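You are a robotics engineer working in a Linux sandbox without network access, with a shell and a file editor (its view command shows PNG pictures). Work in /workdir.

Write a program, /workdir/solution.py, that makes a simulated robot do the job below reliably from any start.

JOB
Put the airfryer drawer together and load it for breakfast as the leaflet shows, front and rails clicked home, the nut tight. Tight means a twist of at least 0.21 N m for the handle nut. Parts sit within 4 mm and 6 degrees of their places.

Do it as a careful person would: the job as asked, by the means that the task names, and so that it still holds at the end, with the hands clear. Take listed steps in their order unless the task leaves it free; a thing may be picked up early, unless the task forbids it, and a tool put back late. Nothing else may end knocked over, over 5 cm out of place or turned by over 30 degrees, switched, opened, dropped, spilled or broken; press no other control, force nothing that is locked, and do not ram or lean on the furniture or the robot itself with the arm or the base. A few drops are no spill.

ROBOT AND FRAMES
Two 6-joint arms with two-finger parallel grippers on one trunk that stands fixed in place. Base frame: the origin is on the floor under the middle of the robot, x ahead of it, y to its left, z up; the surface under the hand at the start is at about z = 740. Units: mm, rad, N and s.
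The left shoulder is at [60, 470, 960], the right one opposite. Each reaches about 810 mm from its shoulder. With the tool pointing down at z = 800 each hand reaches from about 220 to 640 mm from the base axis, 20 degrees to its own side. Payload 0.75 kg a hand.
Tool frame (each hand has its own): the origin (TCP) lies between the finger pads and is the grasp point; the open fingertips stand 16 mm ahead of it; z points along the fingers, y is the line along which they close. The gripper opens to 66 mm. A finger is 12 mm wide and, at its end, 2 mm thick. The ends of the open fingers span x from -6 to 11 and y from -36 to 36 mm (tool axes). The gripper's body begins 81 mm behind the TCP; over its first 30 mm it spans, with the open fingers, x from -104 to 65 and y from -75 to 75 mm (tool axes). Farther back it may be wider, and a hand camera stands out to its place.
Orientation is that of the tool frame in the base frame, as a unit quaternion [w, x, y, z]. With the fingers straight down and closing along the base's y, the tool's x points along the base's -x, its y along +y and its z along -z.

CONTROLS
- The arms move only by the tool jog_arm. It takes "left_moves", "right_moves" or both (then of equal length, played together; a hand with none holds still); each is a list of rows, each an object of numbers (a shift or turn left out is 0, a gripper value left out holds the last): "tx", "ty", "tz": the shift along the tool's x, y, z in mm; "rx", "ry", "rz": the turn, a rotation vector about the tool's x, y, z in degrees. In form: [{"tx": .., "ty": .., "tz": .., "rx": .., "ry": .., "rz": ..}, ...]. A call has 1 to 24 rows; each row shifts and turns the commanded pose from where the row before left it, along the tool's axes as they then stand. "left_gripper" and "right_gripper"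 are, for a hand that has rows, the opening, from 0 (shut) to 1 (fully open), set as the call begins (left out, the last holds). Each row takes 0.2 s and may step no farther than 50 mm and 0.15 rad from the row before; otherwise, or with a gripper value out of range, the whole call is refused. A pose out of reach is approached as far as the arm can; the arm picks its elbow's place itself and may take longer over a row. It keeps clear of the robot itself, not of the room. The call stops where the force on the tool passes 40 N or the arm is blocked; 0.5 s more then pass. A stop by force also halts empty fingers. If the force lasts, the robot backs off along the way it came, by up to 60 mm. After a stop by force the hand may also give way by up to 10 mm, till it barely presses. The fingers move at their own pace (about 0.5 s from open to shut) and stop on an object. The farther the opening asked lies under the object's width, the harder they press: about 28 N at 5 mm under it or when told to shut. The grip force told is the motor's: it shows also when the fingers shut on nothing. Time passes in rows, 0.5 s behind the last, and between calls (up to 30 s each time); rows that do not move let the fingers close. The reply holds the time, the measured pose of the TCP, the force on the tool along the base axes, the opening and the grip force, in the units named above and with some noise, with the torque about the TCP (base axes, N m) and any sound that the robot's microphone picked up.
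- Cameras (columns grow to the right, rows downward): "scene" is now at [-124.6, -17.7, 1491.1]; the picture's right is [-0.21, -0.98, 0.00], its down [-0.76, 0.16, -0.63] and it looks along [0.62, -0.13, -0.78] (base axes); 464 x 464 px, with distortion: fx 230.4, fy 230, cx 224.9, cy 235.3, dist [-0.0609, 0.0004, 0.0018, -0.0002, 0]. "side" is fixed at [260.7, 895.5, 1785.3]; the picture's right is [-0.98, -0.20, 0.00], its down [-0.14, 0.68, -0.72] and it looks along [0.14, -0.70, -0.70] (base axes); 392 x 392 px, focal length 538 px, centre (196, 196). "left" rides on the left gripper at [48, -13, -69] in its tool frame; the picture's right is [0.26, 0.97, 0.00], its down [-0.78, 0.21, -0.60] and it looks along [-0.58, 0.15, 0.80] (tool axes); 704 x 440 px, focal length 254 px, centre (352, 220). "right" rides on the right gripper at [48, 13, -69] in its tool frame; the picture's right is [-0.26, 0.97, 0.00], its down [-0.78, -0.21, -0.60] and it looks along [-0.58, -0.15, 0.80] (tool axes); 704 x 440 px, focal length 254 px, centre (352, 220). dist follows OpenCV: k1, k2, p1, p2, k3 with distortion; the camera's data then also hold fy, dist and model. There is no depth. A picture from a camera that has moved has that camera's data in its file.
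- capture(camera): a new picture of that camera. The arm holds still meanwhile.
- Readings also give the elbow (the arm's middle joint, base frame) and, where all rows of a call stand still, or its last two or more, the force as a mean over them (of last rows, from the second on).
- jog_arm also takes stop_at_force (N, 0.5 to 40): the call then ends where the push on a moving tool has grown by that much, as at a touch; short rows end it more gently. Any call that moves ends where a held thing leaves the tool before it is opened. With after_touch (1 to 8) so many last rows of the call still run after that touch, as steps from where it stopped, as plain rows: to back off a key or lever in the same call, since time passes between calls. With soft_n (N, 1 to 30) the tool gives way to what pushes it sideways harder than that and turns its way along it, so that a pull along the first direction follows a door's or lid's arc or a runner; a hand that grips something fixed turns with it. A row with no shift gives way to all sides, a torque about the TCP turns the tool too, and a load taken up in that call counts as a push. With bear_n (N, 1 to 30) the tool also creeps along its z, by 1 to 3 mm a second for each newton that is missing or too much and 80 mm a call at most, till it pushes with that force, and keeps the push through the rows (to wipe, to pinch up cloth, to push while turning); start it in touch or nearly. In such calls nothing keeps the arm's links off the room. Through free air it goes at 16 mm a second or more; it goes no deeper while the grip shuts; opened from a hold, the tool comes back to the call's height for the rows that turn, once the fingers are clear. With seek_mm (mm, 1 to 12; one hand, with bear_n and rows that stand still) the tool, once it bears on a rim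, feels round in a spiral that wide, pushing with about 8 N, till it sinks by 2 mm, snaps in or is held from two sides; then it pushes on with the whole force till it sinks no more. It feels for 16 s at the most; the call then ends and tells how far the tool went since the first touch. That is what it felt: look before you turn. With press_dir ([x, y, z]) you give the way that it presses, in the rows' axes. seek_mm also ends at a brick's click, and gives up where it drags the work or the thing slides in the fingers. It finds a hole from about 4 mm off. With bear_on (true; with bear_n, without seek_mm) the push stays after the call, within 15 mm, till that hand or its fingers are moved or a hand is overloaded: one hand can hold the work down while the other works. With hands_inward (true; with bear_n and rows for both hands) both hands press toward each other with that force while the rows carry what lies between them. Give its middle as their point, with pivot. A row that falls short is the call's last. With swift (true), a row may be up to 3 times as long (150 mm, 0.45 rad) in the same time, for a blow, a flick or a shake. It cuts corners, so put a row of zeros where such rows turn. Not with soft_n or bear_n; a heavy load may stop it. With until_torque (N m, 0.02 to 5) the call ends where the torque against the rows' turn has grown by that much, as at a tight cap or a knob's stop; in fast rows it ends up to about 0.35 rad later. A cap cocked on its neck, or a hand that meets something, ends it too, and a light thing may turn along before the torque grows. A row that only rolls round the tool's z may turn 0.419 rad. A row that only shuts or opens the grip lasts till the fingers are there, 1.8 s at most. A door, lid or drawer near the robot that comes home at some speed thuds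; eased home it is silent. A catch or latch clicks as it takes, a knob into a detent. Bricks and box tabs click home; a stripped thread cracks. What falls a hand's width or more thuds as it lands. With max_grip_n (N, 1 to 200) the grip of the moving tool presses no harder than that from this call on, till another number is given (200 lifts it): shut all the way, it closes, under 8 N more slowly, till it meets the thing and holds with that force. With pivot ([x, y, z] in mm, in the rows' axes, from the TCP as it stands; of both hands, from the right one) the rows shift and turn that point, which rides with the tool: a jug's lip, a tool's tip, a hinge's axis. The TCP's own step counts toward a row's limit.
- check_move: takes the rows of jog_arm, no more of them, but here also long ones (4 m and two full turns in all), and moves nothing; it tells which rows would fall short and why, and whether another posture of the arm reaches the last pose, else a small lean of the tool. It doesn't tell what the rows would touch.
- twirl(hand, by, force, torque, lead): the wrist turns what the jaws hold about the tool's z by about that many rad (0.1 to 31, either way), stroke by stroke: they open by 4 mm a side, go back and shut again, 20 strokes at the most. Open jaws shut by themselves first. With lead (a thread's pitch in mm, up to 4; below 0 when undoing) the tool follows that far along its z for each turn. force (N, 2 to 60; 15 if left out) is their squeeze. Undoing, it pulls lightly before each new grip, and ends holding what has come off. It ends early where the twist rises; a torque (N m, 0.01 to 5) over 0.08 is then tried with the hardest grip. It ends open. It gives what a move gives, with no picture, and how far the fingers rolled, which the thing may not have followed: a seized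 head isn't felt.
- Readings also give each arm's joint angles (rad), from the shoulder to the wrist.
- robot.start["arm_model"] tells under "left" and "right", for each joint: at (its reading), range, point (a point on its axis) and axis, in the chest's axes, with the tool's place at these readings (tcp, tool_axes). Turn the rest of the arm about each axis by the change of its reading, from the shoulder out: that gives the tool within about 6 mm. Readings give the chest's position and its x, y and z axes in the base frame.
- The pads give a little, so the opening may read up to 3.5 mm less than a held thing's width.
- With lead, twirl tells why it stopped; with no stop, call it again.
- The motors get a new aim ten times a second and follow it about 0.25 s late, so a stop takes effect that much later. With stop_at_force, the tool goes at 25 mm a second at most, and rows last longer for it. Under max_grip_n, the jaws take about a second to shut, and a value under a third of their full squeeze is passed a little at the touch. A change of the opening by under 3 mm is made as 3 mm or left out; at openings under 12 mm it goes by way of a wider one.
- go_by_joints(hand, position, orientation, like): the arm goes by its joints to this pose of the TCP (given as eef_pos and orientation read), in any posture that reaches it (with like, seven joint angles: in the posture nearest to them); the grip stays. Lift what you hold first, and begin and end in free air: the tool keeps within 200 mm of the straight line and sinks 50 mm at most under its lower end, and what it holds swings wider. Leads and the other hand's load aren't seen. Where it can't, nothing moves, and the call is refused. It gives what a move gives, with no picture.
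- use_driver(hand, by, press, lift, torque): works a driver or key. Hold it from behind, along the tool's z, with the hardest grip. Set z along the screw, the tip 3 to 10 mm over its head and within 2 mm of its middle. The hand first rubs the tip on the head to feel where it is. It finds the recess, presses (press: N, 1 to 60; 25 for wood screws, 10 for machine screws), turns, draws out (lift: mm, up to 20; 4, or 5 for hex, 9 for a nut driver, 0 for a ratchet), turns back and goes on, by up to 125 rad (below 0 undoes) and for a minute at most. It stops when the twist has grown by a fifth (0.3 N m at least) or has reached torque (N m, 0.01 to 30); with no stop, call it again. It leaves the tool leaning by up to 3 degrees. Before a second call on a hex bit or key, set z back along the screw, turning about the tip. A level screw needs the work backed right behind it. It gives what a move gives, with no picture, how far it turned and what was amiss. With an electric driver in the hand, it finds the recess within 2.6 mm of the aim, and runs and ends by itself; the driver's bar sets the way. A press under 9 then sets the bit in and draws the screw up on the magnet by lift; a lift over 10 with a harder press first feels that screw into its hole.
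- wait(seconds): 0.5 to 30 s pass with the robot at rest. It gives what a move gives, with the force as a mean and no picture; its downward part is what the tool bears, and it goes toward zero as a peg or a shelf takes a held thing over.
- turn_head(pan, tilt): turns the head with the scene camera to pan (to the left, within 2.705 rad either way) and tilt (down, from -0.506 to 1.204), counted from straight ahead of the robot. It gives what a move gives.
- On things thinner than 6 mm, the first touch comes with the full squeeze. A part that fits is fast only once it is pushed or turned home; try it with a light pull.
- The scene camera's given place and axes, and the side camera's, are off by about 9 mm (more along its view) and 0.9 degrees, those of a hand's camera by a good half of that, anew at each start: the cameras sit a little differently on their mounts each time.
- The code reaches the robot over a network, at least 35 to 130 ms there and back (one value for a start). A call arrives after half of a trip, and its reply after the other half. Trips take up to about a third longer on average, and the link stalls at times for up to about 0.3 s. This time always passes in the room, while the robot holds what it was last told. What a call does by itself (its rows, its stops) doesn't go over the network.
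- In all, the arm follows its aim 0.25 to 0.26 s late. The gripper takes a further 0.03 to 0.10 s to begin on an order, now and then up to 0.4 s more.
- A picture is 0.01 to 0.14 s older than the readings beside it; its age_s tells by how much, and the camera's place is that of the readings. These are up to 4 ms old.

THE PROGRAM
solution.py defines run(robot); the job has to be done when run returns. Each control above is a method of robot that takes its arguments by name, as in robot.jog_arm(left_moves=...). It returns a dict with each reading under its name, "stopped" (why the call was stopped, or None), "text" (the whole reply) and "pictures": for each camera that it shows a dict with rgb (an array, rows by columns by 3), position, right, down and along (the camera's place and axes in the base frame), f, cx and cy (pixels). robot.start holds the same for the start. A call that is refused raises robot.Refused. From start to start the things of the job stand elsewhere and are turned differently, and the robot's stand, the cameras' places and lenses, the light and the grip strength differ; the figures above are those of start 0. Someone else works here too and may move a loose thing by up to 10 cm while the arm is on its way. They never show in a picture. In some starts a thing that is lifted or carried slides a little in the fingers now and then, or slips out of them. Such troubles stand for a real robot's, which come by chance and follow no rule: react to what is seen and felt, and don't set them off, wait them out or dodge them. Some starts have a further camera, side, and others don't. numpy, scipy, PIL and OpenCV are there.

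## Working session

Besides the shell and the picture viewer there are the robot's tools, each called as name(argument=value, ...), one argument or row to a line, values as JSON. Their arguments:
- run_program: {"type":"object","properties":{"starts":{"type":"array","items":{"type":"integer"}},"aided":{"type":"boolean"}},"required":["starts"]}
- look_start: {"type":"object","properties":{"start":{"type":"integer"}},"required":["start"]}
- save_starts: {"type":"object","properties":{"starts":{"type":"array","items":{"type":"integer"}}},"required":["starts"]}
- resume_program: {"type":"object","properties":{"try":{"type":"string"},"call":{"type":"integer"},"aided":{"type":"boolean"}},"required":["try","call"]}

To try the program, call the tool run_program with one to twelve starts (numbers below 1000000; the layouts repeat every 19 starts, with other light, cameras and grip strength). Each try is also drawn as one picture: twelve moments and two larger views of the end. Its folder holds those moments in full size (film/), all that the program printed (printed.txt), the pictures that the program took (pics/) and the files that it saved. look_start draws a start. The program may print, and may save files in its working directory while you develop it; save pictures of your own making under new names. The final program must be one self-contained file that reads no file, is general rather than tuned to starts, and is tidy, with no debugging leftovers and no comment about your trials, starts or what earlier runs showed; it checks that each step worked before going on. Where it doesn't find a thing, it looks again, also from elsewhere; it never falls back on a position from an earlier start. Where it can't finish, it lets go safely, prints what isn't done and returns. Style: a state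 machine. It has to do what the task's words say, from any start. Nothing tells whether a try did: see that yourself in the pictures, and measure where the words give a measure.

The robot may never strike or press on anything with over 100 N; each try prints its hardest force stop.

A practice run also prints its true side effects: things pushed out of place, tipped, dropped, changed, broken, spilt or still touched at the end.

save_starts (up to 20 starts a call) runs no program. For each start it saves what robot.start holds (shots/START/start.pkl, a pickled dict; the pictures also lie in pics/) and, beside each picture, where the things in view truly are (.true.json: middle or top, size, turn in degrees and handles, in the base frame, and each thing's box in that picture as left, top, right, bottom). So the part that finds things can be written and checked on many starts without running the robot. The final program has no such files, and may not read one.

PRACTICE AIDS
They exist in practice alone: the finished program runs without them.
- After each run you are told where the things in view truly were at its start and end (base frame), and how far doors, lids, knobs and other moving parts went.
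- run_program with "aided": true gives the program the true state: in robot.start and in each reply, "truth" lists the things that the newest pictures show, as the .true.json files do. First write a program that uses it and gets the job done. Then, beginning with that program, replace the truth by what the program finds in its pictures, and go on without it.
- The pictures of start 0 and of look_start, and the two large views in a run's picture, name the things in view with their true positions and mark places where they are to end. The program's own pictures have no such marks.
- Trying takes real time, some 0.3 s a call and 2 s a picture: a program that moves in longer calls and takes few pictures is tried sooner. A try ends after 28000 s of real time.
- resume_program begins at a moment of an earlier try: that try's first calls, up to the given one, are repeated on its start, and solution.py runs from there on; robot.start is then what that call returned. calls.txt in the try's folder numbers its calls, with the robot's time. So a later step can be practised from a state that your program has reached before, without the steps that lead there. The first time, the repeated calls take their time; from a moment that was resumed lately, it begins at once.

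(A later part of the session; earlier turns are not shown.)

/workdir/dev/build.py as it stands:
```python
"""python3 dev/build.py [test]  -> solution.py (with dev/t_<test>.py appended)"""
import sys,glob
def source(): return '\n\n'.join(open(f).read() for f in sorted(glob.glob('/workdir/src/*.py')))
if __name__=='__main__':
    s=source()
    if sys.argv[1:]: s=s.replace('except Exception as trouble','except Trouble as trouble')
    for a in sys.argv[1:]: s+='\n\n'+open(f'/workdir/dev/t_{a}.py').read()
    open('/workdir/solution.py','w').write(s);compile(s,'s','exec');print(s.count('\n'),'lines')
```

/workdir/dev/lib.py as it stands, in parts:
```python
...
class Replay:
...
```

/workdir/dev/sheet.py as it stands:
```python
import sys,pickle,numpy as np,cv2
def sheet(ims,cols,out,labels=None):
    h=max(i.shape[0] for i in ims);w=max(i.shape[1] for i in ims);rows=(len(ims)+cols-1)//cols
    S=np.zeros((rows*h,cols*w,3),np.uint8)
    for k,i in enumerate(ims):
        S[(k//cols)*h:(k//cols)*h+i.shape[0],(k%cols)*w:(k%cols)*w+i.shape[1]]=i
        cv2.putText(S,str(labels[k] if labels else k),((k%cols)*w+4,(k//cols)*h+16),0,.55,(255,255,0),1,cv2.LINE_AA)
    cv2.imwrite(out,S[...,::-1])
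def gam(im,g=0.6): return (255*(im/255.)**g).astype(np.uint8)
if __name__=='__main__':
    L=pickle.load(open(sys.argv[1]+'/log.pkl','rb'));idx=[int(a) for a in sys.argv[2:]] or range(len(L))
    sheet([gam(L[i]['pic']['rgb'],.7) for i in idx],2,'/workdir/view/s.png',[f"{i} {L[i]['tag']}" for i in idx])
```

```bash
cd /workdir; cat src/i_move.py; sed -n 60,196p src/d_arm.py
```

```text
# ---------------------------------------------------------------- moving a hand among the things

def lifted(T, height):
    return pose(height * UP) @ T


def apart(A, B):
    """How far two poses are apart, a turn counting as its way at 100 mm."""
    d = between(A, B)
    return max(np.linalg.norm(d[:3]), 100 * np.linalg.norm(d[3:]))


class Mover:
    """Takes one hand to true poses, and looks through its camera."""

    def __init__(self, world, hand):
        self.world, self.hand, self.arm = world, hand, hand.arm

    def bodies(self, T):
        """The hand and its load with the tool at T."""
        shift = T @ inv(self.hand.T)
        return self.hand.bodies(T) + [(thing.shape, shift @ thing.T) for thing in self.world.things if thing.rides_on(self.hand)]

    def joints(self, T):
        """The joint angles for T, which is first drawn toward the shoulder if it's too far away."""
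        while self.arm.stretch(T) > 596:
            T = pose(2 * unit((self.arm.shoulder - apply(T, (0, 0, -HAND))) * [1, 1, .2])) @ T
        return self.hand.joints_for(T)

    def sampled(self, a, b, step):
        n = int(max(apart(self.arm.forward(a), self.arm.forward(b)) / step, np.abs(b - a).max() * 150 / step)) + 1
        return list(np.linspace(a, b, n + 1)[1:])

    def ascent(self, T, q, height, step):
        """The joint angles from q, at which the tool is at T, straight up to a height."""
        path = [q]
        for rise in np.linspace(0, height - T[2, 3], int((height - T[2, 3]) / step) + 2)[1:] if height > T[2, 3] else ():
            path.append(np.clip(path[-1] + wrap(self.joints(lifted(T, rise)) - path[-1]), JOINT_LOW, JOINT_HIGH))
        return path

    def route(self, goal, step):
        """A free way to the joint angles goal, as low as may be: up, across and down."""
        world, hand = self.world, self.hand
        obstacles = world.obstacles(but=[hand])
        ends = [hand.T, hand.pose_at(goal)]
        rooms = [world.room(self.bodies(T), obstacles) for T in ends]
        trunk = min(15., self.arm.trunk_gap(np.array(ends)).min() - 4)

        def free(path, growth):
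            for q in path[::max(1, int(24 / step))]:
                T = hand.pose_at(q)
                need = min(20., *(room - 2 + max(growth * apart(T, end), apart(T, end) / 4 - 40) for room, end in zip(rooms, ends)))
                if self.arm.trunk_gap(T) < trunk or not world.clear(self.bodies(T), obstacles, need):
                    return False
            return True

        low = min(T[2, 3] for T in ends)
        for height in (0, low + 35, low + 70, low + 110, low + 160, 1080):
            up, down = (self.ascent(T, q, height, step) for T, q in zip(ends, (self.arm.q, goal)))
            across = self.sampled(up[-1], down[-1], step)
            if free(across, .15) and free(up[1:] + down[1:], 0):
                return up[1:] + up[-1:] * (len(up) > 1) + across + down[::-1]
        return None

    def reach_one(self, goals):
        """Goes through free air to the first of some joint angles to which it finds a way, and tells whether there is one."""
        for goal in itertools.islice(goals, 5):
            path = self.route(goal, 22. if self.hand.held else 36.)
            if path:
                stopped = self.arm.follow(path, settle=True)
                if stopped:
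                    raise Trouble(f'the {self.arm.side} hand was stopped on its way: {stopped}')
                return True
        return False

    def line(self, goal, step):
        """The joint angles along a straight line from the tool's pose to goal."""
        start, path = self.hand.T, [self.arm.q]
        n = int(apart(start, goal) / step) + 1
        for k in range(1, n + 1):
            path.append(self.hand.joints_for(blend(start, goal, k / n), path[-1]))
        return path[1:]

    def glide(self, goal, step=10., settle=True, **how):
        """Goes straight to goal; tells why it was stopped, if it was."""
        return self.arm.follow(self.line(goal, step), settle=settle, **how)

    def come_to(self, goal, within=.7, tries=4):
        """Goes to a goal nearby until the readings agree with it, and tells whether it came near. If not, it pushes no longer."""
        bias = self.arm.bias.copy()
        for _ in range(tries):
            if apart(self.hand.T, goal) < within or self.glide(goal, 6.):
                break
        if apart(self.hand.T, goal) < 5:
            return True
        self.arm.bias = bias
        self.arm.fall_in_step()
        return False

    def go_aside(self):
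        """Holds the hand up at its own side, out of the other's way, and tells whether it got there."""
        T = pose((450, -430 * self.arm.sign, 1150), ry(-80 * DEG) @ DOWN)
        there = apart(self.arm.forward(self.arm.q), T) < 40 or self.reach_one([self.arm.solve(T)])
        if not self.arm.in_step:
            self.arm.fall_in_step()
        return there

    def face(self, target, distance, heights=(90, 75, 60), across=None):
        """Turns the camera on target, with the picture's width along the direction across if one is given."""
        world, hand = self.world, self.hand

        def cost(view):
            T, q, (height, _) = view
            wide = T[:3, :3] @ hand.camera.local[:3, 0]
            askew = 0 if across is None else 2 * np.arccos(min(1, abs(wide @ across)))
            return abs(heights[0] - height) / 25 + askew + .4 * abs(q[3]) + .25 * np.abs(q - self.arm.q).sum()

        if self.arm.width < OPEN - 5:
            self.arm.grip(OPEN)
        obstacles = world.obstacles(but=[hand])
        views = sorted(world.views(hand, target, distance, heights), key=cost)[:40]
        return self.reach_one(q for T, q, _ in views if world.clear(self.bodies(T), obstacles, 20))

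    def watch(self, part, base):
        """Puts the camera where it can best tell how a part stands to the one that is to take it, if it can.
        Over the trunk the hand is easily shut in by the other."""
        world, hand, now = self.world, self.hand, self.arm.q
        obstacles, other, options = world.obstacles(but=[hand]), world.other(hand).bodies(), {}
        for distance in (230, 310, 400):
            views = world.views(hand, (part.middle + base.middle) / 2, distance, (28, 42, 58), range(0, 360, 45))
            for T, q, way in sorted(views, key=lambda view: np.abs(view[1] - now).sum() + 2 * abs(view[1][3])):
                if (way in options or q[4] < .3 or abs(q[3]) > 1.9 or not world.clear(hand.bodies(T), obstacles, 25)
                        or least_gap(hand.bodies(T), other, 70, 70) < 70):
                    continue
                self.arm.q = q
                cost = np.log(vagueness(world, hand.camera.picture, part, base)) + .05 * np.abs(q - now).sum()
                options[way] = cost + .5 * hand.misgivings(T) + .5 * (T[0, 3] < 230), q
                self.arm.q = now
            if len(options) > 5:
                break
        return self.reach_one(q for _, q in sorted(options.values(), key=lambda option: option[0]))


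def vagueness(world, picture, part, base):
    """About how far off a picture from its camera's present place would leave the part's foot, sideways of base.
    A dark outline hardly shows before either of them."""
    at = np.c_[np.eye(3), -skew(part.T[:3, 3] - CENTRE)][:2]
    total, eye = 0, picture.camera.T[:3, 3]
    for thing in (part, base):
        about = np.linalg.inv(twist(thing.middle))
        H = about.T @ np.diag(spread(4., 3.) ** -2.) @ about
        edges = world.in_view(picture, thing)
        if len(edges):
            beyond = eye + 3 * (apply(thing.T, edges.point) - eye)
            backed_by = [one.shape.hides(apply(inv(one.T), eye), apply(inv(one.T), beyond), -1.) for one in (part, base)]
            J, weight = Trace(picture, thing, edges).J, edges.weight * np.where((edges.tone < 0) & np.any(backed_by, 0), .1, 1)
            H += J.T @ (J * weight[:, None]) / (1 + weight.sum() / 60)
        total += np.trace(at @ np.linalg.solve(H, at.T))
    return np.sqrt(total)
        out, aside, up = c0 * T[..., 0, :3] + s0 * T[..., 1, :3], c0 * T[..., 1, :3] - s0 * T[..., 0, :3], T[..., 2, :3]
        under, along = c * out - s * up, s * out + c * up
        q = np.stack([q0, q1, q2, np.arctan2(aside[..., 2], under[..., 2]), np.arccos(np.clip(along[..., 2], -1, 1)),
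                      np.arctan2(along[..., 1], -along[..., 0])], -1)
        return q if near is None else near + wrap(q - near)

    @staticmethod
    def span(q):
        """How far the wrist is from the shoulder at these joint angles."""
        return np.sqrt(UPPER ** 2 + FOREARM ** 2 + 2 * UPPER * FOREARM * np.cos(np.maximum(q[..., 2] - CROOK, 0)))

    def trunk_gap(self, T):
        """How far the hand keeps from the robot's trunk and the arm's pedestal with the tool at T, which may be many poses."""
        X = HAND_POINTS @ T[..., :3, :3].swapaxes(-1, -2) + T[..., None, :3, 3]
        trunk = np.maximum(X[..., 0] - 185, X[..., 2] - 830)
        pedestal = np.maximum(np.linalg.norm(X[..., :2] - self.shoulder[:2], axis=-1) - 99, X[..., 2] - 940)
        return np.minimum(trunk, pedestal).min(-1)

    def reaches(self, T, q, spare=0.):
        return (max(self.stretch(T) - 4, self.span(q)) < REACH - spare and np.all(q > JOINT_LOW) and np.all(q < JOINT_HIGH)
                and self.trunk_gap(T) > 3 * spare)

    def read(self, reply):
        self.q = self.solve(pose(reply[self.side + '_eef_pos'], from_quaternion(reply[self.side + '_orientation'])))
        self.width, self.fresh = reply[self.side + '_grip_width'], True
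        self.twist = -self.forward(self.q)[:3, 2] @ reply[self.side + '_wrist_torque']

    def slack(self, q):
        """How far each joint's aim lies from it in the middle of its friction, and the half width of that."""
        upper, fore, hand = np.sin(q[1] + .196), np.sin(q[1] + q[2]), np.hypot(*self.forward(q)[:2, 2])
        shoulder, elbow = 21.5 * upper + 6.5 * fore + 3.3 * hand, 9 * fore + 4 * hand
        return (np.array([0, -shoulder, -elbow, 0, -3, 0]) / 1000,
                np.array([4.5, 4.6 + .38 * abs(shoulder), 6, 2.3, 1.2, 4.5]) / 1000)

    def rows_to(self, aims):
        """The rows that take the command through these joint angles."""
        rows, aims = [], aims[::-1]
        while aims:
            step = inv(self.forward(self.aim)) @ self.forward(aims[-1])
            shift, turn = step[:3, 3], rotvec(step[:3, :3])
            n = int(max(np.linalg.norm(shift) / 45, np.linalg.norm(turn) / .14)) + 1
            if n > 1:
                aims += list(np.linspace(aims[-1], self.aim, n + 1)[1:-1])
            else:
                rows.append(dict(zip(('tx', 'ty', 'tz', 'rx', 'ry', 'rz'), map(float, np.r_[shift, turn / DEG]))))
                self.aim = aims.pop()
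        return rows

    def jog(self, rows, **how):
        """Plays rows; tells why they were stopped or fell short, if they did."""
        for k in range(0, len(rows), 24):
            reply = self.rig.call('jog_arm', **{self.side + '_moves': rows[k:k + 24]}, **how)
            if reply['stopped']:
                self.lose_step()
                return reply['stopped']
            if 'out of reach' in reply['text']:
                self.lose_step()
                self.fall_in_step()
                return 'the pose is out of reach'
        return None

    def follow(self, path, settle=False, **how):
        """Goes through the joint angles of path. With settle, the joints end in the middle of their friction."""
        lean, last, aims = np.zeros(6), self.q, []
        for q in path:
            lean = np.clip(lean + (q - last) / .002, -1, 1)
            sag, band = self.slack(q)
            aims.append(q + sag + self.bias + band * lean)
            last = q
        if settle:
            aims += [aims[-1], aims[-1], aims[-1] - band * lean * [1, 1, 1, 0, 0, 0]]
        start = self.q
        stopped = self.jog(self.rows_to(aims), **how)
        if not stopped:
            moved = np.abs(self.q - start) > .002
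            self.bias += np.where(moved, .6, .3) * np.clip(path[-1] - self.q, -.03, .03) * [1, 1, 1, .5, .5, .5]
        return stopped

    def lose_step(self):
        """A stop leaves the command at the measured pose."""
        self.aim, self.in_step = self.q, False

    def fall_in_step(self):
        """Gives the arm an absolute command for the place where it is, which ends any push."""
        bias = self.bias * self.in_step
        aim = self.q + self.slack(self.q)[0] + bias
        T = self.forward(aim)
        like = np.insert(aim * [self.sign, 1, 1, self.sign, 1, self.sign], 2, 0)
        try:
            self.rig.call('go_by_joints', hand=self.side, position=T[:3, 3].tolist(),
                          orientation=to_quaternion(T[:3, :3]), like=like.tolist())
            self.aim, self.bias, self.in_step = aim, bias, True
        except Trouble:
            self.in_step = False

    def give(self, force):
        """Which way the command has to lie from the tool for it to press with a force, as the joints are soft."""
        T, axes, points = self.chain(self.q)
        levers = np.cross(axes, T[:3, 3] - points)
        return unit(levers.T @ (levers @ force / STIFFNESS))

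    def bear(self, force, way, rows, **how):
        """Lets the tool creep along a way until it presses with force while it plays rows, and eases off again."""
        way = self.forward(self.q)[:3, :3].T @ way
        self.rig.call('jog_arm', **{self.side + '_moves': rows}, bear_n=force, press_dir=way.tolist(), **how)
        self.aim = self.q
        self.fall_in_step()

    def grip(self, width, squeeze=200., rows=({'tz': 0},), **how):
        return self.jog(list(rows), **{self.side + '_gripper': float(np.clip(width / OPEN, 0, 1))}, max_grip_n=squeeze, **how)

    def roll(self, width, squeeze, wait, angle, steps, **how):
        """Sets the grip, waits some rows for the fingers, and turns the tool about its own z."""
        self.aim = self.aim + [0, 0, 0, 0, 0, angle]
        return self.grip(width, squeeze, [{'tz': 0}] * wait + [{'rz': float(angle / DEG / steps)}] * steps, **how)


class Rig:
    """The robot: both arms, and whether its microphone has heard a catch take."""

    def __init__(self, robot):
        self.robot, self.clicked = robot, False
        self.arms = {side: Arm(self, side) for side in ('left', 'right')}
        for arm in self.arms.values():
            arm.read(robot.start)
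            arm.aim = arm.q + arm.slack(arm.q)[0]

    def call(self, control, **arguments):
        try:
            reply = getattr(self.robot, control)(**arguments)
        except self.robot.Refused as refusal:
            raise Trouble(f'{control} was refused: {refusal}')
        for arm in self.arms.values():
            if arm.side + '_eef_pos' in reply:
                arm.read(reply)
        self.clicked |= any(sound in str(reply.get('heard')) for sound in ('snap', 'click'))
        return reply
```

```bash
cd /workdir/dev; export OMP_NUM_THREADS=1 OPENBLAS_NUM_THREADS=1 PYTHONPATH=.:$PYTHONPATH; cat > /tmp/b.py <<'EOF'
from lib import *
np.set_printoptions(precision=1,suppress=True,linewidth=220)
for tag,a,b in (('066_start1010',995,1005),('066_start463',836,845),('066_start459',858,867)):
    R=Replay(tag)
    for e in R.log:
        if a<=e[0]<=b and e[1]!='capture':
            r=e[3]; mv=e[2].get('left_moves',[])
            print(tag[-4:],e[0],e[1],len(mv),np.array([sum(m.get(k,0) for m in mv) for k in ('tx','ty','tz','rx','ry','rz')]),np.array(r['left_eef_pos']),np.round(np.array(r['left_joint angles']),3).tolist(), e[2].get('position'))
EOF
python3 /tmp/b.py
```

```text
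1010 996 jog_arm 7 [-13.5  -2.7  13.7  -0.1  -0.3   0. ] [502.9  -7.9 851.7] [0.724, 0.942, 0.0, 0.843, 0.403, 0.97, 2.292] None
1010 997 jog_arm 4 [ 0.7  0.6 -0.6  0.1  0.  -0.4] [502.2  -7.6 852.5] [0.724, 0.941, 0.0, 0.843, 0.403, 0.977, 2.297] None
1010 998 jog_arm 4 [-0.2  0.7  0.5 -0.   0.1  0.4] [502.7  -8.4 853.2] [0.724, 0.935, 0.0, 0.855, 0.408, 0.962, 2.29] None
1010 1000 jog_arm 4 [ 0.1 -0.  -0.1 -0.2  0.   0.2] [502.7  -9.  856.6] [0.724, 0.935, 0.0, 0.841, 0.407, 0.976, 2.286] None
1010 1001 jog_arm 4 [-1.3  0.1  1.5  0.1 -0.  -0.2] [503.2  -9.4 856. ] [0.724, 0.935, 0.0, 0.845, 0.41, 0.967, 2.285] None
1010 1002 jog_arm 4 [-1.5  0.3  0.9 -0.  -0.2 -0.1] [502.   -7.3 847.4] [0.724, 0.942, 0.0, 0.857, 0.407, 0.96, 2.29] None
1010 1003 go_by_joints 0 [0 0 0 0 0 0] [502.1  -7.1 844.4] [0.724, 0.942, 0.0, 0.869, 0.41, 0.946, 2.283] [505.22926585677783, -10.772017048730206, 868.3734203491035]
t463 836 jog_arm 7 [ 7.7 -7.  16.1  0.2  0.4 -0. ] [440.7 -77.  817.5] [0.874, 1.052, 0.0, 0.742, 0.37, 0.942, -0.862] None
t463 837 jog_arm 4 [-0.9 -0.4  0.1 -0.  -0.1 -0.2] [442.  -79.4 822.1] [0.874, 1.052, 0.0, 0.73, 0.374, 0.944, -0.859] None
t463 838 jog_arm 4 [ 2.1 -1.4  1.6  0.1  0.2  0.1] [442.  -79.2 819.8] [0.874, 1.052, 0.0, 0.738, 0.375, 0.934, -0.862] None
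t463 840 jog_arm 4 [ 1.4 -0.8  0.5 -0.2  0.4 -0.4] [441.5 -78.5 819.5] [0.878, 1.052, 0.0, 0.737, 0.363, 0.939, -0.85] None
t463 841 jog_arm 4 [-0.5 -1.3  0.3  0.2 -0.2  0.4] [439.5 -77.4 815.2] [0.878, 1.052, 0.0, 0.75, 0.368, 0.932, -0.857] None
t463 842 jog_arm 4 [-0.7  0.1 -0.8 -0.1 -0.1 -0.1] [438.6 -78.1 813.2] [0.88, 1.051, 0.0, 0.761, 0.374, 0.918, -0.862] None
t463 843 go_by_joints 0 [0 0 0 0 0 0] [438.6 -77.5 811. ] [0.88, 1.044, 0.0, 0.784, 0.375, 0.895, -0.864] [440.17472811504456, -80.2507094983897, 830.4105737911171]
t459 858 jog_arm 4 [-1.   0.8 -0.8 -0.6 -0.1 -0.3] [447.8 -76.1 815. ] [0.918, 1.033, 0.0, 0.775, 0.155, 0.871, -0.564] None
t459 859 jog_arm 4 [ 0.9 -0.6  0.9  0.   0.1  0.1] [447.4 -75.1 811.7] [0.918, 1.035, 0.0, 0.784, 0.154, 0.864, -0.56] None
t459 860 jog_arm 4 [-0.9 -0.2 -0.7  0.  -0.   0.2] [445.8 -75.5 813.3] [0.92, 1.035, 0.0, 0.775, 0.152, 0.878, -0.56] None
t459 862 jog_arm 4 [-0.2  0.6  0.3  0.   0.1 -0.1] [447.8 -78.3 820.9] [0.92, 1.04, 0.0, 0.742, 0.148, 0.901, -0.56] None
t459 863 jog_arm 5 [ 3.9 -2.   3.6  0.3  0.3 -0.2] [444.2 -75.7 808.7] [0.92, 1.044, 0.0, 0.773, 0.161, 0.878, -0.562] None
t459 864 jog_arm 4 [-1.2  1.6 -1.9 -0.4 -0.   0.1] [446.4 -75.1 807.7] [0.92, 1.042, 0.0, 0.777, 0.15, 0.871, -0.559] None
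t459 865 go_by_joints 0 [0 0 0 0 0 0] [445.8 -74.5 805.8] [0.92, 1.042, 0.0, 0.785, 0.15, 0.862, -0.559] [449.90969837744694, -79.7679041579882, 832.8264842339271]
```

```bash
cd /workdir/dev; export OMP_NUM_THREADS=1 OPENBLAS_NUM_THREADS=1 PYTHONPATH=.:$PYTHONPATH; python3 build.py; python3 lint.py | head -3; cp ../solution.py /tmp/final_067.py; rm -rf /tmp/src_067; cp -r ../src /tmp/src_067; grep -c "" ../solution.py; grep -n "open(\|pickle\|truth" ../solution.py | head; cat ends.py | head -40
```

```text
3066 lines
unused def run
attrs never read set()
longest [135, 135, 137, 140, 141]
3066
"""ends.py run : true end offsets by part, and the program's own"""
from lib import *
np.set_printoptions(precision=1)
def offsets(truth):
    pan=[t for t in truth if t['name']=='fryer pan'][0];items=[]
    P=pose(np.array(pan['centre'])-[0,0,41],rz(pan['yaw']*DEG))@pose((-11.5,0,0))
    for t in truth:
        if t['name'] in PLACES:
            c=apply(inv(P),t['centre']);p=min(PLACES[t['name']],key=lambda p:np.linalg.norm(c-p[:3]))
            items.append((t['name'].split()[-1],p,c,0 if p[3] is None else wrap(t['yaw']-pan['yaw'],p[3] or 360)))
    fixed=[i for i in items if i[0] in('front','rail','nut') and np.linalg.norm(i[2]-i[1][:3])<5]
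    A=np.array([i[1][:2] for i in fixed]+[(11.5,0)],float);B=np.array([i[2][:2] for i in fixed]+[(11.5,0)])
    a,b=A-A.mean(0),B-B.mean(0);th=np.sum(a[:,0]*b[:,1]-a[:,1]*b[:,0])/max(np.sum(a*a),1);Rz=rz(-th)[:2,:2]
    return [(n,np.r_[Rz@(c[:2]-B.mean(0))+A.mean(0)-p[:2],c[2]-p[2]],y-th/DEG) for n,p,c,y in items]
if __name__=='__main__':
  for d in sorted(glob.glob(f'/workdir/runs/{sys.argv[1]}*/log.pk')):
    tag=d.split('/')[-2];L=load(tag);tr=L[-1][3].get('truth')
    if not tr or L[-1][0]<900: continue
    O=offsets(tr);w=thaw(open(folder(tag)+'/state_end.pk','rb').read(),Replay.__new__(Replay).__class__(tag)).world
    g=lambda n:[o for o in O if o[0]==n]
    own=lambda p:(inv(p.seat.goal)@p.T)[:2,3]
    print(tag[-3:],'plate',*[f'{o[1][:2]}y{o[2]:.0f}' for o in g('plate')],'own',own(w.plate),'moulds',np.mean([o[1][:2] for o in g('mould')],0),f"max {max(np.linalg.norm(o[1]) for o in g('mould')):.1f}",'own',np.mean([own(m) for m in w.moulds],0),
      'handle',*[f'{np.linalg.norm(o[1]):.1f}y{o[2]:.1f}' for o in g('handle')],f'own {yaw_of(w.handle.local)/DEG:.1f}','spit y',np.array([o[1][1] for o in g('spit')]),'own',np.array([own(s)[1] for s in w.spits]).mean().round(1))
```

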